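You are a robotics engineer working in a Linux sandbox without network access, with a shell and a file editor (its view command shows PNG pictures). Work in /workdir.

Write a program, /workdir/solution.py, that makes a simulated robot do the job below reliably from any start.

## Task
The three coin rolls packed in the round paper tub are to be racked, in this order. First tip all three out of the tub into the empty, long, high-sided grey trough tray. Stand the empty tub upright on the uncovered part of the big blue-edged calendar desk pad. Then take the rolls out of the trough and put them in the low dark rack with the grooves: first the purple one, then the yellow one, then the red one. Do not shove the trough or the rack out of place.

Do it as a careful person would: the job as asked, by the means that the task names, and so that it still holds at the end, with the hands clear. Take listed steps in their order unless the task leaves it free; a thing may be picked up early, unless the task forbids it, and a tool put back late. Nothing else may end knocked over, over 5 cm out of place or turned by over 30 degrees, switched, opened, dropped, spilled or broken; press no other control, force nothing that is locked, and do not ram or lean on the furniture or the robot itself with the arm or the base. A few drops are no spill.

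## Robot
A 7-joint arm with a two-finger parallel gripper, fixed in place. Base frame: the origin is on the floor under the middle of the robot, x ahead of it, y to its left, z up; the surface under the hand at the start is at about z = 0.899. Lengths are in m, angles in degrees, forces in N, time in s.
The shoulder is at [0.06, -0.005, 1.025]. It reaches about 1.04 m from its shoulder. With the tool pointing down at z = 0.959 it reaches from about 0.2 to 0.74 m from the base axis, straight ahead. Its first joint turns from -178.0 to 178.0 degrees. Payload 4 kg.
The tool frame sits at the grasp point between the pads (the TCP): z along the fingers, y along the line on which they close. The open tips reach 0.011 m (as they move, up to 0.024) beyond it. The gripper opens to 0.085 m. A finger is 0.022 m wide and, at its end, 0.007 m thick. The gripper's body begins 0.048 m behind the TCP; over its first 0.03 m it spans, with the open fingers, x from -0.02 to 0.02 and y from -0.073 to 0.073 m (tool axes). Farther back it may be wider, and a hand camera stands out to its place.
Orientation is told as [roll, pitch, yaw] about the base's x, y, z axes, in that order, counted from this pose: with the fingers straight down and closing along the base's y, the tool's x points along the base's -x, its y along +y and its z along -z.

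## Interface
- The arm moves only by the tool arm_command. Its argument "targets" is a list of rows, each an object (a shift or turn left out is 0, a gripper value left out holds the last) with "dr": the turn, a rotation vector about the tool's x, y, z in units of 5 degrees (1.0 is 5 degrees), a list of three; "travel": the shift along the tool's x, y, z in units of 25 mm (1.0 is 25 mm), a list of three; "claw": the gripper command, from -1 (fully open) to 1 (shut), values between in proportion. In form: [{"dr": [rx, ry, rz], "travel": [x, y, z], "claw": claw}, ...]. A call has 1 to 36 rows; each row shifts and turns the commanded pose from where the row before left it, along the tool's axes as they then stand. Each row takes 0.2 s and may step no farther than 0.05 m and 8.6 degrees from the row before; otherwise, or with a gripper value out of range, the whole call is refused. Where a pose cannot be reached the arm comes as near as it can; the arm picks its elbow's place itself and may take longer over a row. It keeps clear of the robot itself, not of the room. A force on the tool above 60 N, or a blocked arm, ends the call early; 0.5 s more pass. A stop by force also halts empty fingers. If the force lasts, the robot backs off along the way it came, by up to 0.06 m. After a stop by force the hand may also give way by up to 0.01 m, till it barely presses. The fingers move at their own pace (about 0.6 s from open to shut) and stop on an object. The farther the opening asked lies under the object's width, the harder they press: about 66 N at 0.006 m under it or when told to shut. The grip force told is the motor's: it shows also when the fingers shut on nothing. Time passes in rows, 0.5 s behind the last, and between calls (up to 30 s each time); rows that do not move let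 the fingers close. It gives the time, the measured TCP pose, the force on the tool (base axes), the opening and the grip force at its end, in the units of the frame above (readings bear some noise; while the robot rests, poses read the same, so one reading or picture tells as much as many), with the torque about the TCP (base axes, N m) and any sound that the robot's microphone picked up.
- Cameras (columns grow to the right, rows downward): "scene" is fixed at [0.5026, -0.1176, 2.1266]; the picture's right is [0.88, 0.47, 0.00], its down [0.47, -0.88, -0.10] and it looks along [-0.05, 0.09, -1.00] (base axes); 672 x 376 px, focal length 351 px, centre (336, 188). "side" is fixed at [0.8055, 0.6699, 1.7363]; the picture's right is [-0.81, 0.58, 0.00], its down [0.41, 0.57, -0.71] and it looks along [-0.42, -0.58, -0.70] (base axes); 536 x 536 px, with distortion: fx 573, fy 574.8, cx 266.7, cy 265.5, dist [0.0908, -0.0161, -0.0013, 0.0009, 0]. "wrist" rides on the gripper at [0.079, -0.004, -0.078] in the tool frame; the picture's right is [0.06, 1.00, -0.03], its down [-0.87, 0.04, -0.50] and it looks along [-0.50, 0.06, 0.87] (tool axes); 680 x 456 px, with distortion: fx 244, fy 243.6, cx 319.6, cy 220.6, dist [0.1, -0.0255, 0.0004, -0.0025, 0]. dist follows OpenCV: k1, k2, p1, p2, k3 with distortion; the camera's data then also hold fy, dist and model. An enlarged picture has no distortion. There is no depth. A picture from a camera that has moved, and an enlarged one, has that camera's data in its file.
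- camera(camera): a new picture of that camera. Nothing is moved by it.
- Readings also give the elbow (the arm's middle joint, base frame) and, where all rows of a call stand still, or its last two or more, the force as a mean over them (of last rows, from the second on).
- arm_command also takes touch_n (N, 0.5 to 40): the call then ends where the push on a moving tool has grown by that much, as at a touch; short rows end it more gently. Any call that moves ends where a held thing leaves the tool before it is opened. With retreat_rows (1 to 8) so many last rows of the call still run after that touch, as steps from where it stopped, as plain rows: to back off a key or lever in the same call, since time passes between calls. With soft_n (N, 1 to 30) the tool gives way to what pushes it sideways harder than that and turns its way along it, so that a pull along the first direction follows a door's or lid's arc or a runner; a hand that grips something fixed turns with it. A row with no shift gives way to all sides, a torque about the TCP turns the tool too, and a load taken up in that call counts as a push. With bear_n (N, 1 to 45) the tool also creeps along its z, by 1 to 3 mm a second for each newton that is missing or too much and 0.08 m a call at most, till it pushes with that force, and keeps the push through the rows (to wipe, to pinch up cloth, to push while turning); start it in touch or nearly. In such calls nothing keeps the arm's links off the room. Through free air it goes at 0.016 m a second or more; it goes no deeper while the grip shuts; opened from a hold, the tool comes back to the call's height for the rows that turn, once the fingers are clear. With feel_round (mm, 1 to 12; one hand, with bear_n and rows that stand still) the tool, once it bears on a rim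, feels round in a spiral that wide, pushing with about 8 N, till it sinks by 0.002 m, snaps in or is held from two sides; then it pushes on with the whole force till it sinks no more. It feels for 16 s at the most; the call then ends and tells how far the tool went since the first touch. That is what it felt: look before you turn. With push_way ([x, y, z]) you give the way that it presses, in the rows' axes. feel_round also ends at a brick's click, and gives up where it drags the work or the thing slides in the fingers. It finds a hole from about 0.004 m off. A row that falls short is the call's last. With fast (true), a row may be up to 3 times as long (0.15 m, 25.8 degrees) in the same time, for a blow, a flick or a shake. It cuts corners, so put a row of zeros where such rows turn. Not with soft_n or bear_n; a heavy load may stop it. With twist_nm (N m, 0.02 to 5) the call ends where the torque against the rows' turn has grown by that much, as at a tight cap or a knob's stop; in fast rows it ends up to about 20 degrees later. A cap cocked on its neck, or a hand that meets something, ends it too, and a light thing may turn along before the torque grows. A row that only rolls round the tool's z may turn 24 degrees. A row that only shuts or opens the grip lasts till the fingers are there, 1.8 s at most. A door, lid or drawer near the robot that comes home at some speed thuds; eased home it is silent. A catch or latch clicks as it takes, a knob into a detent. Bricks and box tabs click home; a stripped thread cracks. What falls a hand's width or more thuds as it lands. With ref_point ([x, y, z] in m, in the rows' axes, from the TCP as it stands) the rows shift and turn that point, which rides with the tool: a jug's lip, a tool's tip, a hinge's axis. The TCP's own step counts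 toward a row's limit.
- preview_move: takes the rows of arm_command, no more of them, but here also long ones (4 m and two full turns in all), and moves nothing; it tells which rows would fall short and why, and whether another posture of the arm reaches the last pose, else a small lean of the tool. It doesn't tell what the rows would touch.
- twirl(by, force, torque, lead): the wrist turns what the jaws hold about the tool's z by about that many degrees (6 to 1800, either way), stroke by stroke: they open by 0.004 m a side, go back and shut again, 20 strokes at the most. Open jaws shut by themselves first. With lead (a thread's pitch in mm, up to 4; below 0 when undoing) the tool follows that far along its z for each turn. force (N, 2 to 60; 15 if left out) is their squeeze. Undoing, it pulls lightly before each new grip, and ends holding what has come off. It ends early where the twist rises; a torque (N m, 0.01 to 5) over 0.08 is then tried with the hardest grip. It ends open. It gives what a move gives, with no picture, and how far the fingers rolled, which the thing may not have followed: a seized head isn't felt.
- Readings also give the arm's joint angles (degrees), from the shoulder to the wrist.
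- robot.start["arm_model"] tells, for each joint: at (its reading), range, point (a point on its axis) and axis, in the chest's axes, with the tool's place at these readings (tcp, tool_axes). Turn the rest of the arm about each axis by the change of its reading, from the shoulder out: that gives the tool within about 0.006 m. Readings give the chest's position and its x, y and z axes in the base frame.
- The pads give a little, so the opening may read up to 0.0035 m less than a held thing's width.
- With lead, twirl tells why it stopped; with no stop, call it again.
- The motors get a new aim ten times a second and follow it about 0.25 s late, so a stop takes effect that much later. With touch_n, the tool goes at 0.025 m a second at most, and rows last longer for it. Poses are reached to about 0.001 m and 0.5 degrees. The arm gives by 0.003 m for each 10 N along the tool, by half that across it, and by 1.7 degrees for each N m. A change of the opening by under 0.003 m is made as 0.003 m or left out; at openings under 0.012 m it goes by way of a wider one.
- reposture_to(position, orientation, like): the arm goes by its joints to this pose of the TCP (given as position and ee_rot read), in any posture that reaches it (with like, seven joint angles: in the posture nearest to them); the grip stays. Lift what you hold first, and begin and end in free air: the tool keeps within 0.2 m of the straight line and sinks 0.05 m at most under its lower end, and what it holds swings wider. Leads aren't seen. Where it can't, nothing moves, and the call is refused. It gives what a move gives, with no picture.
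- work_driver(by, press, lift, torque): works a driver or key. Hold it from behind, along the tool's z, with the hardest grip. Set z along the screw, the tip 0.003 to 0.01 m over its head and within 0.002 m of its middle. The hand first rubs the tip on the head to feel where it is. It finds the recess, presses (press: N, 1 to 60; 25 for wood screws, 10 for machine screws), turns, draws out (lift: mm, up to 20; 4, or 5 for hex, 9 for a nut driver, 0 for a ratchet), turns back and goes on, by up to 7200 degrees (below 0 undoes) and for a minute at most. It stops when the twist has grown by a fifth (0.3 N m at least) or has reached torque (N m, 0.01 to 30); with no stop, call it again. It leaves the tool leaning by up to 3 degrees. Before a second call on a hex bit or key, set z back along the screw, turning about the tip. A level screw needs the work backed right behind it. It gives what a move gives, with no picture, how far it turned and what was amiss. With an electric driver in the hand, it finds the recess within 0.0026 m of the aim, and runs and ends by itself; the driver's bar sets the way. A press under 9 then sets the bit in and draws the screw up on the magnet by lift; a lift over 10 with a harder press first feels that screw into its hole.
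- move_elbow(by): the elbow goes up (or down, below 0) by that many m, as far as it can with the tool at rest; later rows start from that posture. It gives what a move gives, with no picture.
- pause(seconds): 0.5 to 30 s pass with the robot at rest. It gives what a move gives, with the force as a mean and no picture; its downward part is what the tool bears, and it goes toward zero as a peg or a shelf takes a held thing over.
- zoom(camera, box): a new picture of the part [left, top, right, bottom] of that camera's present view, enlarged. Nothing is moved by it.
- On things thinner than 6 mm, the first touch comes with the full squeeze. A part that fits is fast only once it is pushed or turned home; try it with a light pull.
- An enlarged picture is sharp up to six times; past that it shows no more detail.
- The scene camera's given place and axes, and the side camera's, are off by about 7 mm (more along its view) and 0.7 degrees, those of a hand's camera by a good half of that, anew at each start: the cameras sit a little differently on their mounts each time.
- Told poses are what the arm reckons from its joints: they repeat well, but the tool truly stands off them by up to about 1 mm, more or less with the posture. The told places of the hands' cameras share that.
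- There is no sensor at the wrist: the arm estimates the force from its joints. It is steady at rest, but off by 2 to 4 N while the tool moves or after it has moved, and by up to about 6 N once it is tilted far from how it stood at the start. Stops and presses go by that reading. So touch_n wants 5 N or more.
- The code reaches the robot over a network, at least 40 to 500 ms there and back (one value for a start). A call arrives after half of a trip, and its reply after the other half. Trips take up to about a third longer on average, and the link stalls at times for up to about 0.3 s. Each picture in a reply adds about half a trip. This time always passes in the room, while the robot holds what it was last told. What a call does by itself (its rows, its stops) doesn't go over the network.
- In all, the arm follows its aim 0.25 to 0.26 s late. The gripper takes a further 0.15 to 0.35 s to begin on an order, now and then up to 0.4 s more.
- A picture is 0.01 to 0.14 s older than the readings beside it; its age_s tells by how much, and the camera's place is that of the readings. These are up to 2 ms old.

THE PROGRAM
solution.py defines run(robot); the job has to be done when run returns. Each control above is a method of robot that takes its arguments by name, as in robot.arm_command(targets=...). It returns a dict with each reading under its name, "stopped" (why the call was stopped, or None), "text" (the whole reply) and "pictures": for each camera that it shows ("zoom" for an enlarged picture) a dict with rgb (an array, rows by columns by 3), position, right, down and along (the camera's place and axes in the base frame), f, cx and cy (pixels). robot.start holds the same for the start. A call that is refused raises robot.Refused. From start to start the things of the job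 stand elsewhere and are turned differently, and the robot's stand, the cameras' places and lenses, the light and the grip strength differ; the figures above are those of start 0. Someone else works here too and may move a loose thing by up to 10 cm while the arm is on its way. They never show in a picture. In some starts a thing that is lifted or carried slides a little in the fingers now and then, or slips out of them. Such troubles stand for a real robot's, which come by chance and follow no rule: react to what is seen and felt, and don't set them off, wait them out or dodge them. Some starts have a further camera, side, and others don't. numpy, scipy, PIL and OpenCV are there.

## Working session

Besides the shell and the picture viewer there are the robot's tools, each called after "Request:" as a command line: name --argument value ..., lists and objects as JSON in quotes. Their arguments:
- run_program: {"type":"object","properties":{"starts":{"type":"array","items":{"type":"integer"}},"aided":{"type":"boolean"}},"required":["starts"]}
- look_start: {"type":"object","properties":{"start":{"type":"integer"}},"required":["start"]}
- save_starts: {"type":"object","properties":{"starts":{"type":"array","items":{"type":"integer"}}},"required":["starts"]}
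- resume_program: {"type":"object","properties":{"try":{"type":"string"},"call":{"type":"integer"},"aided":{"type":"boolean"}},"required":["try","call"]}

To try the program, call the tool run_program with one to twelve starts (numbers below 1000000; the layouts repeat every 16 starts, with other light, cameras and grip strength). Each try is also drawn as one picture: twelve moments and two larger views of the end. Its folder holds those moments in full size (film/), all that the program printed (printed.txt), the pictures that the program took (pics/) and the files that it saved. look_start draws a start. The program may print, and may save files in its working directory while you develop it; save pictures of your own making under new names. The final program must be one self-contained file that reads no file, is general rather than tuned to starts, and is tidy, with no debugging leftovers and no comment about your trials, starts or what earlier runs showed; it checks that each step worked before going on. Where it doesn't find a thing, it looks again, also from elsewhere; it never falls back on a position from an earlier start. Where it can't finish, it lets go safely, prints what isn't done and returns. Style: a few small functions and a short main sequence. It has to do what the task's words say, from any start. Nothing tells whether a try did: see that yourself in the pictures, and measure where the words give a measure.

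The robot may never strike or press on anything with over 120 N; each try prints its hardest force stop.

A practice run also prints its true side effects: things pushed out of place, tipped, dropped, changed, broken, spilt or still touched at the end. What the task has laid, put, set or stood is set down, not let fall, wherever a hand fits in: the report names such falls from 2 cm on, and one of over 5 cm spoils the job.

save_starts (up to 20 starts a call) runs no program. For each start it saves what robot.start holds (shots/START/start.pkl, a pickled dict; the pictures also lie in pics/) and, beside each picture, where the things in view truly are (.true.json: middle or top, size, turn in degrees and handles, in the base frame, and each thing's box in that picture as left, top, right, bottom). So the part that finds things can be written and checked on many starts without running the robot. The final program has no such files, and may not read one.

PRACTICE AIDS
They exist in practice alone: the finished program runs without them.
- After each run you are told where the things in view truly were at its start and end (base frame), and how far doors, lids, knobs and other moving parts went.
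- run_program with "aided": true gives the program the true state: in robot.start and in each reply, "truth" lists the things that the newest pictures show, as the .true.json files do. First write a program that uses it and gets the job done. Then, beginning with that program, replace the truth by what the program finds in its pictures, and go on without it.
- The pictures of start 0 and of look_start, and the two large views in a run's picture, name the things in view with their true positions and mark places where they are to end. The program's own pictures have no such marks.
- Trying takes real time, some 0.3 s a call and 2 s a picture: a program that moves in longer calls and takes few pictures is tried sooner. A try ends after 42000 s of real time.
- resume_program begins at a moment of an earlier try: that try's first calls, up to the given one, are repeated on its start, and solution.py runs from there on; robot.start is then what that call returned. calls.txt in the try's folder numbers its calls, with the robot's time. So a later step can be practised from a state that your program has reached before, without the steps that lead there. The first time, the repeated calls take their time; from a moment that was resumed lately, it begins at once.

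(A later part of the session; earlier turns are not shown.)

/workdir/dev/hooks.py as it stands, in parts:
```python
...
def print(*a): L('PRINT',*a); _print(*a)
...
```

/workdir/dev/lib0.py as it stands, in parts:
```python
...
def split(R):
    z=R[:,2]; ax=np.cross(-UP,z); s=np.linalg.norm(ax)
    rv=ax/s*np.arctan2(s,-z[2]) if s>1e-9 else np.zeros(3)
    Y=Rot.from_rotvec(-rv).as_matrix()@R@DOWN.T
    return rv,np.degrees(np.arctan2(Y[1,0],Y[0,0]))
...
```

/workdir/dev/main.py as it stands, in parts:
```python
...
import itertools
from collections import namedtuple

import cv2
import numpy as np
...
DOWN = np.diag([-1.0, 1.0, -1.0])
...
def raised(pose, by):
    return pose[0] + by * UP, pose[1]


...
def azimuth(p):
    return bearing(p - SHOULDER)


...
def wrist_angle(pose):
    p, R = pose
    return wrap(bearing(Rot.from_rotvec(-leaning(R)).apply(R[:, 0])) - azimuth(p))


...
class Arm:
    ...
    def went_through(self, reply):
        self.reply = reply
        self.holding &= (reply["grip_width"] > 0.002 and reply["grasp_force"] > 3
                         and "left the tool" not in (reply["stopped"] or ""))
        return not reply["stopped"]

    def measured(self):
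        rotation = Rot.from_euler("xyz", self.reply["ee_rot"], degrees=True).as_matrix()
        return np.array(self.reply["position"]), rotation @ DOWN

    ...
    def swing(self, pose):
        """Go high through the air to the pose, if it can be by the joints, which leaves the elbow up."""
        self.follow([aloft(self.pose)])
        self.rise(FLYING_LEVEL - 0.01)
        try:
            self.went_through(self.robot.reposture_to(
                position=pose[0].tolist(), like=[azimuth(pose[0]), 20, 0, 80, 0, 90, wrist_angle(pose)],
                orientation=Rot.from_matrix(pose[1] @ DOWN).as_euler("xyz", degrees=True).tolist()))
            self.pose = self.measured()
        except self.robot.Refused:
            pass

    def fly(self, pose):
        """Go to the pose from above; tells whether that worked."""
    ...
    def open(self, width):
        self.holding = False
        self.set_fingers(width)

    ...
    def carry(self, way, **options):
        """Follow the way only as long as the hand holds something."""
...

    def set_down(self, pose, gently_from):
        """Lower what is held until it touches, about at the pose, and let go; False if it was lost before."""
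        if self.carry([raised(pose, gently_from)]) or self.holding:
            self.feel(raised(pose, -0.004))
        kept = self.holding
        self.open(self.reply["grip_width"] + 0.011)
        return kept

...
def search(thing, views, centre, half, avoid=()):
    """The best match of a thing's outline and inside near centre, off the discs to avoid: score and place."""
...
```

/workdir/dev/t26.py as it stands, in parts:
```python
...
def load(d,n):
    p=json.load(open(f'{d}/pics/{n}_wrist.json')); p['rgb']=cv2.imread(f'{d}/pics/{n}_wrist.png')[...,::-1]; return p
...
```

```bash
cd /workdir && cat dev/main.py | sed -n 800,1200p; cat dev/hooks.py; cat dev/p23.py; cat dev/sm.py
```

```text
    arm.open(0.019)
    for pinch, pose, pour in tub_plans(work, packed):
        hover = bringing([0.03, 0.02, 0.125], foot + TUB.height * UP, pose[1])
        rim, lifted = rim_in_hand(pinch), raised(pose, LOW_LIFT)
        lifting = [lifted] + level_path(lifted, bringing(rim, placed(rim, lifted), pour[0][1]), rim)
        if arm.fly(hover) and arm.reaches([pose] + lifting + pour):
            work.pinch = pinch
            break
    else:
        raise Trouble("the tub cannot be handled where it stands")
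    if work.still_there(TUB):
        arm.follow([(pose[0] + 0.05 * UP + 0.12 * at_height(pose[0] - foot, 0), pose[1])])
        if arm.feel(pose) < 0.01:
            arm.close()
        if arm.carry(lifting, step=0.015):
            return pour
        put_tub_back(work)
    return None


def held_tub(work):
    """The place of the upright tub in the hand."""
    return Place(placed(rim_in_hand(work.pinch), work.arm.pose) - TUB.height * UP, 0)


def put_tub_back(work):
    work.arm.put_back(rim_in_hand(work.pinch))
    work.places[TUB] = held_tub(work)


def well_held(work):
    """Whether the tub's rim shows about as high as it was pinched; after three doubts the grip is trusted."""
    view = work.view()
    for sag in np.linspace(0, 0.02, 5):
        place, share = refine(TUB, view, Place(held_tub(work).foot - sag * UP, 0))
        rim = place.foot + TUB.height * UP + outline(TUB)[0]
        if share > 0.6 * np.isfinite(view.sample(rim[None])).mean():
            return True
    print("The tub seems to have slid in the fingers.")
    work.slides += 1
    return work.slides > 3


def tip_out(work, pour):
    """Tip the held tub, slowly where the rolls leave it, and right it; tells whether it is empty."""
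    arm = work.arm
    if arm.carry(pour[1:6], angle=5):
        arm.carry(pour[6:], step=0.008, angle=0.5)
    return (arm.carry([raised(arm.pose, 0.04), raised(pour[3], 0.04), pour[0]])
            and packing(work, work.view(), held_tub(work).foot) is None)


def empty_tub(work):
    """Tip the rolls into the trough. If that is not possible at once, put the tub back and start anew."""
    arm, doubted = work.arm, None
    for _ in range(8):
        work.locate(TROUGH)
        packed = packing(work, work.locate(TUB), work.places[TUB].foot)
        if packed is None:
            return
        pour = take_tub(work, packed)
        if not pour:
            continue
        over_trough = [raised(arm.pose, HIGH_LIFT - LOW_LIFT), pour[0]]
        if well_held(work) and arm.carry(over_trough, step=0.025) and well_held(work):
            if not (work.still_there(TROUGH) or doubted and same_place(doubted, work.places[TROUGH])):
                doubted = work.places[TROUGH]
            elif tip_out(work, pour):
                return
            else:
                work.missed.append(pour[3])
        put_tub_back(work)
    raise Trouble("the tub could not be emptied")


def stand_tub(work):
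    """Act and look until the empty tub has been set down on the bare pad and is seen standing there."""
    arm, spot = work.arm, next(work.pad_spots())
    for _ in range(5):
        stood = False
        if arm.holding or take_tub(work, None):
            stand = holding(work.pinch, spot + TUB.height * UP, turn(UP, azimuth(spot) - 80))
            arm.carry(level_path(arm.pose, raised(stand, LOW_LIFT), rim_in_hand(work.pinch)))
            stood = arm.set_down(stand, LOW_LIFT)
            work.places[TUB] = held_tub(work)
        if packing(work, work.locate(TUB), work.places[TUB].foot) is not None:
            empty_tub(work)
        elif stood and apart(work.places[TUB].foot, spot) < 0.03:
            return
    raise Trouble("the tub could not be stood on the pad")


# ---------------------------------------------------------------- the rolls

ROOMY = ((0.007, 0), (0.004, 0), (0.005, -0.002), (0.005, 0.002))
STYLES = (Style(True, True, (8, 16, 26), (0.003, 0.006), (0.006, 0.003), ROOMY),
          Style(False, True, (12,), (0.01,), (0.006, 0.003, 0.0015), ROOMY),
          Style(False, False, (12, 24, 34, 44), (0.012,), (0.002, -0.001), ((0.0015, 0),)))


def both_ways(amounts):
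    return [0] + [sign * amount for amount in amounts for sign in (-1, 1)]


def frames(axis, endwise, leans):
    """Tool rotations that close on a roll's ends or sides, each with its lean about the roll."""
    down = axis * axis[2] - UP
    for sign, lean in itertools.product((1, -1), both_ways(leans)):
        z = turn(axis, lean) @ down / np.linalg.norm(down)
        y = sign * (axis if endwise else np.cross(axis, z))
        yield np.c_[np.cross(y, z), y, z], lean


def upright_frame(position, axis, endwise):
    """Of the two frames without a lean, the one that keeps the wrist nearer the middle of its range."""
    return min((R for R, _ in frames(axis, endwise, ())), key=lambda R: abs(wrist_angle((position, R))))


def awkwardness(work, pose):
    """A cost for hanging the hand's body low, stretching the arm far or winding the wrist to its end."""
    low = work.counter + 0.1 - placed(HAND_BODY, pose)[:, 2].min()
    far = apart(backed(pose, 0.23)[0], SHOULDER) - 0.62
    return 0.02 * max(low, 0) + 0.03 * max(far, 0) + 1e-4 * max(abs(wrist_angle(pose)) - 150, 0)


def grasps(work, kind):
    """The grasps of a roll that are clear of everything else, best first."""
    roll, others, options = work.rolls[kind], work.besides(kind), []
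    for style in STYLES:
        if options and not style.firm:
            break
        width = kind.length if style.endwise else 2 * kind.radius
        for play, slide in style.plays:
            hand = np.vstack([fingers(width + 2 * play), fingers(width), HAND_BODY])
            for (R, lean), shift, depth in itertools.product(
                    frames(roll.axis, style.endwise, style.leans), both_ways(style.shifts), style.depths):
                held = np.array([shift, 0, fingertip(width) - depth])
                pose = bringing(held, roll.centre + slide * R[:, 1], R)
                gap = work.clearance(placed(hand, pose), roll.centre, others)
                if gap > (0.0005 if style.firm else -0.007):
                    merit = (min(gap, 0.004 if style.firm else 0.001) + 0.3 * (play - abs(slide) + depth)
                             + 0.001 * style.endwise - 0.1 * abs(shift) - 3e-5 * abs(lean) - awkwardness(work, pose)
                             - 0.004 * work.misses(pose))
                    options.append((merit, Grasp(pose, width + 2 * play, width, style.endwise, held, style.firm)))
    return best_first(options)


def lies_free(work, kind):
    return any(grasp.firm for grasp in grasps(work, kind))


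def groove_poses(work, kind, grasp, racked):
    """Tool poses that lay the held roll in a free groove, best first."""
    rack, options = work.places[RACK], []
    hand = np.vstack([fingers(grasp.width), fingers(grasp.width + 0.01), HAND_BODY])
    for offset in GROOVE * (np.arange(8) - 3.5):
        centre = rack.foot + offset * heading(rack.yaw) + (FLOOR + kind.radius) * UP
        if any(apart(roll.centre, centre) < 0.03 for roll in racked):
            continue
        for R, lean in frames(heading(rack.yaw + 90), grasp.endwise, (12, 24, 36)):
            pose = bringing(grasp.held, centre, R)
            gap = work.clearance(placed(hand, pose), centre, racked)
            if gap > -0.006:
                merit = (min(gap, 0.003) - 0.3 * offset ** 2 - 0.01 * apart(centre, SHOULDER) - 5e-5 * abs(lean)
                         - 1e-5 * abs(wrist_angle(pose) - wrist_angle(grasp.pose)) - awkwardness(work, pose))
                options.append((merit, pose))
    return best_first(options)


def carry_over_groove(work, kind, grasp):
    """Bring the held roll over the best groove within reach; gives the pose that lays it in."""
    arm = work.arm
    for goal in groove_poses(work, kind, grasp, work.besides(kind))[:40]:
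        way = path(arm.pose, at_carrying_height(work, goal))
        if arm.reaches(way + [goal]):
            arm.carry(way, step=0.03)
            return goal
    raise Trouble("no groove is within reach")


def choose_grasp(work, kind, sightings):
    """Hover over a roll and fit the rolls again from there; gives the best grasp, or None."""
    arm = work.arm
    first = next((g for g in grasps(work, kind)[:200]
                  if arm.fly(raised(backed(g.pose, 0.06), 0.035)) and arm.reaches([g.pose])), None)
    if not first:
        return None
    arm.open(first.opening if first.endwise else 0.07)
    view = work.view()
    for other, sighting in sightings.items():
        centre = work.rolls[other].centre
        second = work.sighting(other, view, centre, 0.03)
        roll, share = fit_roll(other, [sighting, second], work.rest(other, centre)) if second else (None, 0)
        if share > 0.5:
            work.rolls[other] = roll
        elif other is kind:
            return None
    return next((g for g in grasps(work, kind)
                 if g.pose[1][:, 1] @ first.pose[1][:, 1] > 0.9 and arm.reaches([g.pose])), None)


def take_roll(work, grasp):
    """Close the hand on a roll, lightly if only the fingertips reach it; tells whether it holds it as planned."""
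    arm = work.arm
    arm.open(grasp.opening)
    arm.follow([backed(grasp.pose, 0.06)])
    if arm.feel(grasp.pose) < 0.007:
        arm.follow([grasp.pose])
        if abs(arm.close(0.0 if grasp.firm else grasp.width - 0.0035) - grasp.width) < 0.005:
            return True
    work.missed.append(grasp.pose)
    arm.open(grasp.opening)
    arm.follow([backed(arm.pose, 0.02)])
    return False


def at_carrying_height(work, pose):
    return at_height(pose[0], work.counter + CARRYING_HEIGHT), pose[1]


def lay_down(work, kind, grasp, goal):
    """Set the held roll down and note where it is; tells whether it stayed in the hand until then."""
    arm = work.arm
    laid = arm.set_down(goal, 0.03)
    work.rolls[kind] = work.rolls[kind]._replace(centre=placed(grasp.held, arm.pose))
    arm.follow([backed(arm.pose, 0.02)])
    return laid


def lay_in_rack(work, kind, grasp):
    """Carry the held roll to a groove; tells whether it was set down there."""
    arm, goal = work.arm, work.arm.taken_at
    if arm.carry([at_carrying_height(work, arm.pose)], step=0.015):
        goal = carry_over_groove(work, kind, grasp)
        if arm.holding and not work.still_there(RACK):
            work.note_rolls(work.locate(RACK), work.places[RACK].foot)
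            goal = carry_over_groove(work, kind, grasp)
    return lay_down(work, kind, grasp, goal)


def lay_flat(work, roll):
    """Take a roll that stands on end by its top, and tilt it until it lies down towards the trough's middle."""
    arm, ahead = work.arm, heading(bearing(work.places[TROUGH].foot - roll.centre))
    edge = roll.centre + roll.kind.radius * ahead - (roll.kind.length / 2 - 0.002) * UP
    top = roll.centre + (roll.kind.length / 2 + 0.011) * UP
    R = upright_frame(top, ahead, False)
    tilts = [turn(np.cross(UP, ahead), angle) for angle in (15, 30, 45)]
    width = 2 * roll.kind.radius
    if arm.fly((top + 0.07 * UP, R)) and take_roll(work, Grasp((top, R), width + 0.02, width, False, None, True)):
        arm.carry([(edge + tilt @ (top + 0.002 * UP - edge), tilt @ R) for tilt in tilts], angle=4)
        arm.open(width + 0.01)


def lay_aside(work, kind, grasp, crowded):
    """Lay the held roll crosswise in the half of the trough that is away from the crowded spot."""
    arm, (middle, yaw) = work.arm, work.places[TROUGH]
    spots = [middle + along * heading_towards(yaw, middle - crowded) for along in (0.1, 0.04, 0.02, 0)]
    spot = max(spots, key=lambda spot: min([0.059] + [apart(spot, roll.centre) for roll in work.besides(kind)]))
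    R = upright_frame(spot, heading(yaw + 90), grasp.endwise)
    goal = bringing(grasp.held, at_height(spot, work.rest(kind, spot)), R)
    if arm.carry([at_carrying_height(work, arm.pose)], step=0.015):
        arm.carry(path(arm.pose, at_carrying_height(work, goal)), step=0.03)
    lay_down(work, kind, grasp, goal)


def draw_out(work, roll):
    """Bring the lightly held roll, just off the floor, a little towards the trough's middle."""
    arm, inward = work.arm, work.places[TROUGH].foot - roll.centre
    across = 0.028 * heading_towards(bearing(roll.axis) + 90, inward)
    shift = across + np.clip(roll.axis @ inward, -0.025, 0.025) * at_height(roll.axis, 0)
    p, R = arm.measured()
    if arm.carry([(p + 0.005 * UP + part, R) for part in (0.1 * across, across, shift)], step=0.008):
        arm.feel((p + shift, R))
    arm.open(2 * roll.kind.radius + 0.003)
    arm.follow([backed(arm.pose, 0.02)])


def make_room(work, kind, sightings):
    """Move one of the rolls round a hemmed-in one: a neighbour that lies free, or else the innermost."""
    crowded, middle = work.rolls[kind].centre, work.places[TROUGH].foot
    near = [other for other in sightings if apart(work.rolls[other].centre, crowded) < 0.12 and grasps(work, other)]
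    free = [other for other in near if other is not kind and lies_free(work, other)]
    moved = min(free or near, key=lambda other: apart(work.rolls[other].centre, middle), default=kind)
    grasp = choose_grasp(work, moved, sightings)
    if not (grasp and take_roll(work, grasp)):
        return
    if grasp.firm:
        lay_aside(work, moved, grasp, crowded)
    else:
        draw_out(work, work.rolls[moved])


def rack_roll(work, kind):
    """Look and act until the roll has been set down in a groove and is seen lying there."""
    hemmed_in = laid = False
    for _ in range(14):
        sightings = work.find_roll(kind)
        roll = work.rolls[kind]
        if abs(roll.axis[2]) > 0.9:
            lay_flat(work, roll)
        elif laid and work.is_racked(kind):
            return
        elif work.holder(roll.centre) is TROUGH and (hemmed_in or not lies_free(work, kind)):
            make_room(work, kind, sightings)
            hemmed_in = False
        else:
            grasp = choose_grasp(work, kind, sightings)
            hemmed_in = grasp and not take_roll(work, grasp)
            if work.arm.holding:
                laid = lay_in_rack(work, kind, grasp)
    raise Trouble(f"the {kind.name} roll could not be racked")


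def rack_rolls(work):
    """Rack the rolls in their order, then lay back any that the last picture shows out of its groove."""
    work.locate(RACK)
    for kind in KINDS:
        rack_roll(work, kind)
    for kind in KINDS:
        if not work.is_racked(kind):
            rack_roll(work, kind)


# ---------------------------------------------------------------- the job

def run(robot):
    work = Workplace(robot)
    steps = [("measuring the counter", Workplace.survey),
             ("tipping the rolls into the trough", empty_tub),
             ("standing the tub on the desk pad", stand_tub),
             ("racking the rolls", rack_rolls)]
    for done, (_, step) in enumerate(steps):
        try:
            step(work)
        except (Trouble, robot.Refused) as trouble:
            print(f"Stopped: {trouble}. Not done: {', '.join(name for name, _ in steps[done:])}.")
            break
    if work.arm.holding:
        work.arm.put_back(np.zeros(3))
    work.arm.rise(work.counter + 0.13)


# ================= development hooks (not part of the final program) =================
import pickle as _pk, time as _time, traceback as _tb
_log=open('log.txt','w'); _T={}; _S=[]; _clock=[0]
_N={'tub':'paper tub','trough':'narrow tray','rack':'coin roll tray','purple':'two euro coin roll','yellow':'one euro coin roll','red':'five cent coin roll'}
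np.set_printoptions(precision=1,suppress=True,linewidth=200)
def L(*a): _log.write('%5.1f '%_clock[0]+' '.join(str(x) for x in a)+'\n'); _log.flush()
_print=print
def print(*a): L('PRINT',*a); _print(*a)
class _Proxy:
    def __init__(s,r): s._r=r; s.start=r.start; s.Refused=r.Refused; s.n=0; s.note(r.start,'start')
    def note(s,r,name):
        _clock[0]=r.get('clock',_clock[0]) if hasattr(r,'get') else _clock[0]
        for t in r.get('truth') or []:
            o=_T.get(t['name'])
            if o and t['name'] in _N.values() and 'centre' in o and np.linalg.norm(np.array(o['centre'])-t['centre'])>0.004:
                L('    moved',[k for k in _N if _N[k]==t['name']][0],o['centre'],'->',t['centre'],'yaw',t['yaw'],'tilt',t['tilt']) if (t['name'] in ('narrow tray','coin roll tray') or name!='arm_command' or s.w>0.07 or 'left' in str(r.get('stopped'))) else None
            _T[t['name']]=t
        s.w=r.get('grip_width',getattr(s,'w',0))
    def __getattr__(s,name):
        f=getattr(s._r,name)
        def g(**k):
            s.n+=1
            try: r=f(**k)
            except s.Refused as e:
                L('  #%d refused'%s.n,name,str(e)[:80]); raise
            s.note(r,name)
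            if name=='camera':
                _S.append(dict(n=s.n,cam=k['camera'],pic=r['pictures'][k['camera']],truth=dict(_T),clock=_clock[0]))
                L('  #%d picture %d'%(s.n,len(_S)-1),k['camera'])
            elif name=='preview_move':
                if 'fall short' in r['text']: L('  #%d preview'%s.n,r['text'][17:130])
            elif 'joint angles' in r:
                if 0.002<r['grip_width']<0.009 and 'paper tub' in _T:
                    t=_T['paper tub']; R=Rot.from_euler('xyz',r['ee_rot'],degrees=True).as_matrix()@DOWN
                    L('    tub in hand',1000*R.T@(np.array(t['centre'])-r['position']),'tilt',t['tilt'],'foot',round(1000*(t['foot_top_z'][0]-_T['narrow tray']['foot_top_z'][0])))
                snd=[l for l in r['text'].split('\n') if 'sound' in l]
                L('  #%d'%s.n,name[:6],len(k.get('targets',[])),r['position'],'q',np.round(r['joint angles']).astype(int).tolist(),'w',r['grip_width'],'g',round(r['grasp_force']),'F',r['wrist_force'],('STOP '+r['stopped']) if r['stopped'] else '',*snd)
            return r
        return g
def _hook(name,show):
    f=globals()[name]
    def g(*a,**k):
        r=f(*a,**k)
        try: show(r,*a,**k)
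        except Exception as e: L('hook',name,repr(e))
        return r
    globals()[name]=g
def _perr(thing,p):
    t=_T.get(_N[thing.name])
    if not t: return np.round(p.foot,3),round(p.yaw)
    return 'err',1000*(p.foot[:2]-t['centre'][:2]),round(wrap(p.yaw-t['yaw']-(90 if thing is TROUGH else 0),-90,180),1) if thing is not TUB else ''
def _rerr(r):
    t=_T.get(_N[r.kind.name])
    if not t: return np.round(r.centre,3),round(bearing(r.axis))
    return 'err',1000*(r.centre-t['centre']),round(wrap(bearing(r.axis)-t['yaw'],-90,180),1),'pitch',round(np.degrees(np.arcsin(r.axis[2])))
_hook('search',lambda r,thing,*a,**k:L('E search',thing.name,'%.2f'%r[0],*_perr(thing,r[1])))
_hook('pin_down',lambda r,thing,*a:L('E refine',thing.name,'%.2f'%r[1],*_perr(thing,r[0])))
_hook('well_held',lambda r,*a:r or L('NUDGED? sagging'))
_hook('fit_roll',lambda r,kind,s,*a,**k:L('E roll',kind.name,len(s),'%.2f'%r[1],*_rerr(r[0])))
_hook('calibrate',lambda r,*a:L('E calib',r and (round(1000*(r[0]-PAD-_T['narrow tray']['foot_top_z'][0]),1) if _T else r[0],r[1]*[1e3,1e3,1e3,57,57,57])))
_hook('bare_pad_spot',lambda r,*a:L('E spot',r is not None and np.round(r,3).tolist(),_T.get('desk pad',{}).get('top')))
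def _gshow(r,work,kind):
    roll=work.rolls[kind]; rolls=work.rolls.values()
    g=r[0] if r else None
    L('E grasps',roll.kind.name,len(r),g and ('end' if g.endwise else 'side' if g.firm else 'TIP','open %.0f'%(1000*(g.opening-g.width)),'held',1000*g.held,'lean %.0f'%np.degrees(np.arccos(min(1,-g.pose[1][2,2]))),'wrist %.0f'%wrist_angle(g.pose)),
      'in trough',[(o.kind.name[0],np.round(1000*local(o.centre,work.places[TROUGH])).astype(int).tolist(),round(wrap(bearing(o.axis)-work.places[TROUGH].yaw,0,180))) for o in rolls])
_hook('grasps',_gshow)
_hook('lay_aside',lambda r,work,kind,*a:L('NUDGED aside',kind.name))
_hook('draw_out',lambda r,work,roll:L('NUDGED drawn',roll.kind.name))
_hook('take_roll',lambda r,w,g:(not r or not g.firm) and L('NUDGED take',r,'firm' if g.firm else 'tip','w',w.arm.reply['grip_width'],'g',w.arm.reply['grasp_force'],'F',w.arm.reply['wrist_force']))
_still=Workplace.still_there
def _st(self,thing):
    r=_still(self,thing)
    if not r: L('NUDGED? not still there:',thing.name)
    return r
Workplace.still_there=_st
_hook('lay_flat',lambda r,work,roll:L('NUDGED flat',roll.kind.name))
_hook('packing',lambda r,*a:L('E packing',r))
_run=run
def run(robot):
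    t0=_time.time()
    try: _run(_Proxy(robot))
    except Exception: L('CRASH',' | '.join(l.strip() for l in _tb.format_exc().split('\n') if 'solution.py' in l or 'Error' in l or 'Stop' in l))
    for k,n in _N.items():
        if n in _T: L('END',k,_T[n]['centre'],_T[n]['yaw'],_T[n]['tilt'])
    L('real',round(_time.time()-t0))
    _pk.dump(_S,open('shots.pkl','wb'))


def _run(robot):
    work=Workplace(robot); work.survey()
    empty_tub(work); stand_tub(work); work.arm.rise(1.05)
import sys,glob,re
for d in sorted(glob.glob(f'/workdir/runs/{sys.argv[1]}*')):
    print('==',d.split('/')[-1]); seen=set(); worst={}; ref=0; pv=0; qm=0; tilts=[]
    for l in open(d+'/log.txt'):
        l=l.rstrip().replace('np.float64','').replace('array','')
        m=re.search(r'E (refine|search|roll) (\w+) (?:(\d) )?([\d.]+)(?: err \[([^\]]*)\])?',l)
        if m:
            e=max(abs(float(x)) for x in m[5].split()) if m[5] else 0
            if m[1]=='search': continue
            k=m[2] if m[1]=='refine' else 'roll'+m[3]; w=worst.setdefault(k,[0,9]); w[0]=max(w[0],e); w[1]=min(w[1],float(m[4]))
            if e>5 and k!='roll1' or e>8: print(l[:120])
            continue
        if 'E grasps' in l:
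            if l in seen: continue
            seen.add(l)
            k=l.split()[3]
            if k in seen and 'None' not in l or k!='purple' and 'TIP' not in l and 'None' not in l: continue
            seen.add(k); print((l if k=='purple' or 'None' in l or 'TIP' in l else l.split('in trough')[0]).replace("'",'').replace('  ',' ')[:210]); continue
        if 'tub in hand' in l: tilts.append(re.search(r'tilt (\d+)',l)[1]); continue
        m=re.search(r' g (\d+) F',l); qm=max(qm,int(m[1])) if m else qm
        if 'refused' in l: ref+=1; continue
        if 'preview' in l: pv+=1; continue
        if 'STOP' in l and 'as much as was asked' in l: continue
        if re.search('STOP|NUDGED|moved|PRINT|CRASH|hook|sound',l): print(re.sub(r' q \[[^\]]*\]','',l)[:200])
        if 'real' in l: print(l,'grip',qm,'tilts',*tilts,'refused',ref,'previews',pv,{k:(round(v[0],1),v[1]) for k,v in worst.items()})
```

```bash
cd /workdir && cat > dev/qs.py <<'E'
import sys,glob,re
for d in sorted(glob.glob(f'/workdir/runs/{sys.argv[1]}*')):
    print('==',d.split('/')[-1]); prev=None
    for l in open(d+'/log.txt'):
        if prev:
            m=re.search(r'#(\d+) (\w+) (\d+) .* q (\[[^\]]*\])',l)
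            if m: print('  ',m[1],m[2],m[3],'tilt',prev,m[4].replace(' ',''), *re.findall(r'elbow \S+',l))
        m=re.search(r'tub in hand.*tilt (\d+)',l); prev=m[1] if m else None
E
python dev/qs.py 069 | head -120; python dev/qs.py 064 | head -60; python - <<'E'
import pickle,glob
s=pickle.load(open(sorted(glob.glob('/workdir/shots/*/start.pkl'))[0],'rb'))
print(s['arm_model'])
E
```

```text
== 069_start45
   45 arm_co 1 tilt 0 [28,8,23,128,-54,42,116]
   46 arm_co 16 tilt 15 [51,11,-1,111,41,48,-74]
   48 arm_co 9 tilt 14 [38,-8,9,121,33,44,-46]
   51 arm_co 20 tilt 81 [79,-72,93,130,-10,29,13]
   52 arm_co 36 tilt 98 [79,-88,96,129,-13,30,15]
   53 arm_co 32 tilt 113 [80,-97,91,131,-21,28,12]
   54 arm_co 19 tilt 13 [35,-8,6,121,32,44,-46]
   57 arm_co 10 tilt 12 [44,11,-12,110,17,27,-10]
   58 arm_co 1 tilt 12 [44,11,-12,110,17,27,-10]
   59 arm_co 6 tilt 11 [48,15,-8,115,24,19,-17]
== 069_start58
   45 arm_co 1 tilt 1 [-9,17,-7,112,-35,62,131]
   46 arm_co 20 tilt 1 [12,6,-37,116,43,44,-63]
   48 arm_co 8 tilt 1 [8,-19,-14,126,13,43,-18]
   51 arm_co 18 tilt 80 [77,-47,109,126,-38,59,43]
   52 arm_co 36 tilt 98 [81,-62,117,123,-38,62,42]
   53 arm_co 32 tilt 113 [80,-67,116,122,-44,68,37]
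   54 arm_co 19 tilt 2 [5,-20,-16,126,11,42,-16]
   57 arm_co 10 tilt 2 [20,15,-37,106,32,32,-22]
   58 arm_co 1 tilt 2 [20,15,-38,106,31,32,-21]
   59 arm_co 6 tilt 2 [27,19,-29,112,41,23,-32]
== 069_start60
   45 arm_co 1 tilt 1 [-9,30,-13,94,-26,72,134]
   46 arm_co 24 tilt 1 [63,13,22,108,32,42,-59]
   48 arm_co 12 tilt 1 [55,-18,29,126,38,47,-42]
   51 arm_co 19 tilt 80 [74,-84,77,120,14,46,-16]
   52 arm_co 36 tilt 98 [74,-98,82,117,10,49,-13]
   53 arm_co 32 tilt 113 [74,-104,81,116,1,48,-16]
   54 arm_co 19 tilt 8 [52,-18,27,126,37,46,-40]
   57 arm_co 12 tilt 8 [59,15,12,104,1,28,6]
   58 arm_co 1 tilt 8 [59,15,12,104,1,28,6]
   59 arm_co 6 tilt 8 [59,19,12,109,1,19,5]
== 069_start64
   45 arm_co 1 tilt 0 [-2,16,-10,116,-42,48,117]
   46 arm_co 16 tilt 0 [62,8,17,113,32,36,-50]
   48 arm_co 9 tilt 3 [60,-20,16,128,34,49,-43]
   51 arm_co 19 tilt 79 [84,-84,82,126,12,44,-9]
   52 arm_co 36 tilt 97 [84,-96,87,125,7,44,-8]
   53 arm_co 33 tilt 113 [85,-102,84,127,-3,40,-11]
   54 arm_co 19 tilt 4 [55,-19,13,127,32,48,-41]
   57 arm_co 10 tilt 4 [57,18,6,99,4,30,3]
   58 arm_co 1 tilt 4 [57,18,6,99,4,30,3]
   59 arm_co 6 tilt 4 [57,22,6,104,5,21,2]
== 069_start70
   45 arm_co 1 tilt 0 [-18,22,-13,106,-35,57,122]
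   46 arm_co 20 tilt 1 [58,18,27,102,29,48,-65]
   48 arm_co 14 tilt 0 [51,-25,31,128,44,56,-54]
   51 arm_co 20 tilt 81 [56,-97,69,125,32,52,-33]
   52 arm_co 36 tilt 98 [54,-110,74,124,27,50,-31]
   53 arm_co 33 tilt 114 [56,-114,71,126,19,43,-36]
   54 arm_co 19 tilt 1 [49,-24,29,128,44,56,-53]
   57 arm_co 15 tilt 4 [52,18,16,100,-3,30,9]
   58 arm_co 1 tilt 4 [52,18,16,100,-3,29,9]
   59 arm_co 6 tilt 4 [52,22,15,106,-4,20,9]
== 069_start78
   45 arm_co 1 tilt 0 [-16,17,-10,110,-27,56,118]
   70 arm_co 1 tilt 0 [-15,18,-10,108,-26,59,124]
   71 arm_co 24 tilt 0 [37,14,8,102,24,54,-56]
   103 arm_co 1 tilt 0 [18,16,-18,110,37,46,-66]
   128 arm_co 1 tilt 0 [22,15,-12,112,34,41,-57]
   129 arm_co 6 tilt 2 [24,14,-11,101,30,57,-62]
   131 arm_co 8 tilt 2 [16,-5,-6,114,23,57,-46]
   134 arm_co 21 tilt 81 [70,-39,118,131,-49,59,53]
   135 arm_co 36 tilt 98 [73,-58,126,130,-48,62,57]
   136 arm_co 32 tilt 114 [72,-64,124,129,-52,68,53]
   137 arm_co 19 tilt 8 [8,-5,-13,114,22,57,-45]
   162 arm_co 1 tilt 2 [11,21,-12,108,-38,34,91]
   163 arm_co 5 tilt 2 [12,17,-10,102,-33,43,84]
   164 arm_co 6 tilt 1 [65,13,31,108,-9,27,14]
   165 arm_co 1 tilt 1 [65,13,31,108,-9,27,14]
   166 arm_co 6 tilt 1 [60,18,25,114,-14,16,19]
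== 069_start85
   47 arm_co 1 tilt 0 [-5,18,-7,113,-42,51,120]
   48 arm_co 20 tilt 24 [65,13,27,110,30,39,-55]
   50 arm_co 16 tilt 24 [-5,13,-5,108,-38,59,113]
   51 arm_co 1 tilt 23 [-4,13,-5,108,-38,59,113]
   52 arm_co 6 tilt 23 [-5,13,-5,108,-38,59,113]
   76 arm_co 1 tilt 0 [-4,14,-5,119,-45,47,119]
   77 arm_co 19 tilt 0 [45,10,0,112,40,44,-66]
   79 arm_co 11 tilt 1 [38,-18,12,128,31,46,-37]
   82 arm_co 20 tilt 80 [71,-79,88,125,3,44,2]
   83 arm_co 36 tilt 97 [71,-92,92,124,-1,45,2]
   84 arm_co 32 tilt 113 [71,-98,89,126,-11,42,-2]
   85 arm_co 19 tilt 3 [34,-18,10,128,29,44,-35]
   88 arm_co 12 tilt 4 [41,21,-6,96,13,30,-4]
   89 arm_co 1 tilt 4 [41,21,-6,96,13,30,-5]
   90 arm_co 6 tilt 5 [44,25,-3,102,16,22,-8]
== 069_start87
   45 arm_co 1 tilt 0 [-5,17,-6,116,-42,52,123]
   46 arm_co 19 tilt 1 [48,9,3,114,39,39,-60]
   48 arm_co 10 tilt 1 [42,-20,11,129,31,46,-38]
   51 arm_co 19 tilt 80 [75,-81,86,126,7,45,-2]
   52 arm_co 36 tilt 98 [74,-94,91,124,1,46,-1]
   53 arm_co 32 tilt 113 [75,-99,88,126,-8,43,-4]
   54 arm_co 19 tilt 3 [38,-20,8,129,29,45,-36]
   57 arm_co 12 tilt 2 [46,16,-6,103,13,28,-5]
   58 arm_co 1 tilt 2 [46,16,-6,103,13,28,-6]
   59 arm_co 6 tilt 2 [49,20,-2,109,17,19,-10]
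== 064_start151
   45 arm_co 1 tilt 0 [-12,17,-15,115,-39,50,120]
   46 arm_co 7 tilt 1 [-12,9,-14,104,-34,66,109]
   47 arm_co 16 tilt 1 [-24,-24,-29,128,-10,40,10]
   49 arm_co 19 tilt 80 [-32,36,34,125,-59,106,89]
   50 arm_co 36 tilt 98 [-52,44,7,123,-59,103,80]
   51 arm_co 33 tilt 113 [-65,47,-12,124,-61,102,67]
   52 arm_co 19 tilt 2 [-86,-52,-36,128,-56,78,70]
   55 arm_co 10 tilt 2 [-82,-59,-63,101,-81,88,67]
   56 arm_co 2 tilt 2 [-82,-63,-66,107,-85,85,71]
   57 arm_co 6 tilt 2 [-83,-67,-71,112,-91,82,75]
== 064_start45
   45 arm_co 1 tilt 0 [28,8,23,128,-54,42,116]
   46 arm_co 7 tilt 13 [30,-2,22,115,-36,55,91]
   47 arm_co 14 tilt 13 [16,-8,-10,120,27,42,-40]
   49 arm_co 19 tilt 80 [-15,39,51,129,-72,113,88]
   50 arm_co 36 tilt 98 [-46,43,9,128,-72,101,82]
   51 arm_co 32 tilt 113 [-56,45,-7,129,-74,102,72]
   52 arm_co 19 tilt 11 [-35,-12,-52,119,10,38,-22]
   55 arm_co 10 tilt 11 [0,20,-71,104,44,44,-32]
   56 arm_co 2 tilt 11 [6,21,-64,109,51,37,-39]
   57 arm_co 6 tilt 10 [14,23,-54,114,61,30,-50]
== 064_start480003
   47 arm_co 1 tilt 0 [-17,20,-17,109,-37,49,112]
   48 arm_co 7 tilt 0 [-17,13,-16,98,-33,65,102]
   49 arm_co 16 tilt 1 [-3,-2,-21,114,27,41,-37]
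   51 arm_co 19 tilt 79 [-35,32,20,123,-77,94,75]
   52 arm_co 36 tilt 98 [-45,43,10,122,-79,102,75]
   53 arm_co 32 tilt 113 [-55,45,-7,123,-82,102,67]
   54 arm_co 19 tilt 4 [-26,-1,-44,112,26,42,-36]
   57 arm_co 10 tilt 4 [4,30,-57,85,47,51,-27]
   58 arm_co 2 tilt 4 [5,32,-54,91,52,45,-33]
   59 arm_co 6 tilt 4 [8,34,-48,96,58,37,-40]
== 064_start55
   45 arm_co 1 tilt 0 [-6,17,-8,116,-41,51,123]
   46 arm_co 7 tilt 0 [-6,9,-7,104,-35,67,110]
   47 arm_co 16 tilt 1 [-21,-23,-28,128,-7,39,6]
   49 arm_co 19 tilt 80 [-31,36,35,126,-59,107,89]
   50 arm_co 36 tilt 98 [-53,44,7,124,-59,103,81]
   51 arm_co 33 tilt 113 [-66,46,-12,125,-61,102,67]
   52 arm_co 19 tilt 2 [-86,-52,-36,128,-56,78,70]
   55 arm_co 11 tilt 2 [-80,-67,-55,102,-86,98,68]
   56 arm_co 2 tilt 2 [-82,-73,-55,108,-92,100,71]
   57 arm_co 6 tilt 2 [-82,-80,-57,114,-98,101,74]
== 064_start655022
   93 arm_co 1 tilt 0 [-17,17,-12,109,-26,56,117]
   94 arm_co 7 tilt 0 [-17,10,-12,97,-24,73,110]
   95 arm_co 21 tilt 1 [4,0,-18,108,25,61,-55]
   97 arm_co 19 tilt 81 [-23,28,56,138,-69,107,82]
   98 arm_co 36 tilt 99 [-62,40,11,136,-69,101,88]
   99 arm_co 32 tilt 114 [-77,45,-8,135,-69,101,81]
   100 arm_co 19 tilt 1 [-91,-35,-70,107,-26,62,2]
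   103 arm_co 10 tilt 5 [-99,-31,-108,86,-37,60,37]
   104 arm_co 2 tilt 5 [-100,-32,-110,92,-41,54,40]
   105 arm_co 6 tilt 5 [-101,-36,-114,98,-47,47,45]
== 064_start87
   45 arm_co 1 tilt 0 [-5,17,-6,116,-42,52,124]
   46 arm_co 7 tilt 1 [-5,9,-5,104,-36,68,110]
   47 arm_co 16 tilt 1 [-22,-24,-28,128,-9,40,9]
   49 arm_co 20 tilt 80 [-32,36,34,125,-59,106,89]
{'at': [-2.93, 1.53, 30.66, 77.03, -0.94, 101.74, -146.63], 'range': [[-175.0, 175.0], [-126.0, 126.0], [-175.0, 175.0], [2.0, 145.0], [-175.0, 175.0], [-117.0, 117.0], [-175.0, 175.0]], 'point': [[0.06, 0.0, -0.1284], [0.0597, -0.0054, 0.0], [0.065, -0.012, 0.2103], [0.0742, -0.007, 0.4205], [0.2481, -0.1141, 0.4625], [0.3348, -0.1711, 0.4839], [0.3349, -0.1705, 0.3165]], 'axis': [[0.0, 0.0, 1.0], [0.0512, 0.9987, 0.0], [-0.0267, 0.0014, -0.9996], [0.5531, 0.833, -0.0136], [-0.8174, 0.5394, -0.202], [0.5504, 0.8349, 0.0025], [-0.0001, -0.0029, 1.0]], 'slides': [False, False, False, False, False, False, False], 'tcp': [0.3349, -0.1701, 0.1744], 'tool_axes': [[-1.0, 0.0004, -0.0001], [0.0004, 1.0, 0.0029], [0.0001, 0.0029, -1.0]]}
```

```bash
cd /workdir && python - <<'E'
s=open('dev/main.py').read()
s=s.replace('''    def set_down(self, pose, gently_from):''','''    def tilt(self, way, **options):
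        """Carry through the poses one by one; after each, lift the elbow, which sinks as the tool leans."""
        for pose in way:
            if not self.carry([pose], **options):
                return False
            with suppress(self.robot.Refused):
                self.went_through(self.robot.move_elbow(by=0.2))
        return self.holding

    def set_down(self, pose, gently_from):''')
s=s.replace('''        try:
            self.went_through(self.robot.reposture_to(
                position=pose[0].tolist(), like=[azimuth(pose[0]), 20, 0, 80, 0, 90, wrist_angle(pose)],
                orientation=Rot.from_matrix(pose[1] @ DOWN).as_euler("xyz", degrees=True).tolist()))
            self.pose = self.measured()
        except self.robot.Refused:
            pass
''','''        with suppress(self.robot.Refused):
            self.went_through(self.robot.reposture_to(
                position=pose[0].tolist(), like=[azimuth(pose[0]), 20, 0, 80, 0, 90, wrist_angle(pose)],
                orientation=Rot.from_matrix(pose[1] @ DOWN).as_euler("xyz", degrees=True).tolist()))
            self.pose = self.measured()
''')
s=s.replace('from collections import namedtuple\n','from collections import namedtuple\nfrom contextlib import suppress\n')
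s=s.replace('''    if arm.carry(pour[1:6], angle=5):
        arm.carry(pour[6:], step=0.008, angle=0.5)
    return (arm.carry([raised(arm.pose, 0.04), raised(pour[3], 0.04), pour[0]])''','''    if arm.tilt(pour[1:6], angle=5):
        arm.carry(pour[6:], step=0.008, angle=0.5)
    return (arm.tilt([raised(arm.pose, 0.04), raised(pour[3], 0.04), pour[0]])''')
open('dev/main.py','w').write(s)
h=open('dev/hooks.py').read()
h=h.replace("'F',r['wrist_force'],","'F',r['wrist_force'],'elbow %.2f'%r['elbow'][2],")
open('dev/hooks.py','w').write(h)
E
cat dev/main.py dev/hooks.py dev/p23.py > solution.py; python -c "import ast;ast.parse(open('/workdir/solution.py').read())"
```

```text
(no output)
```

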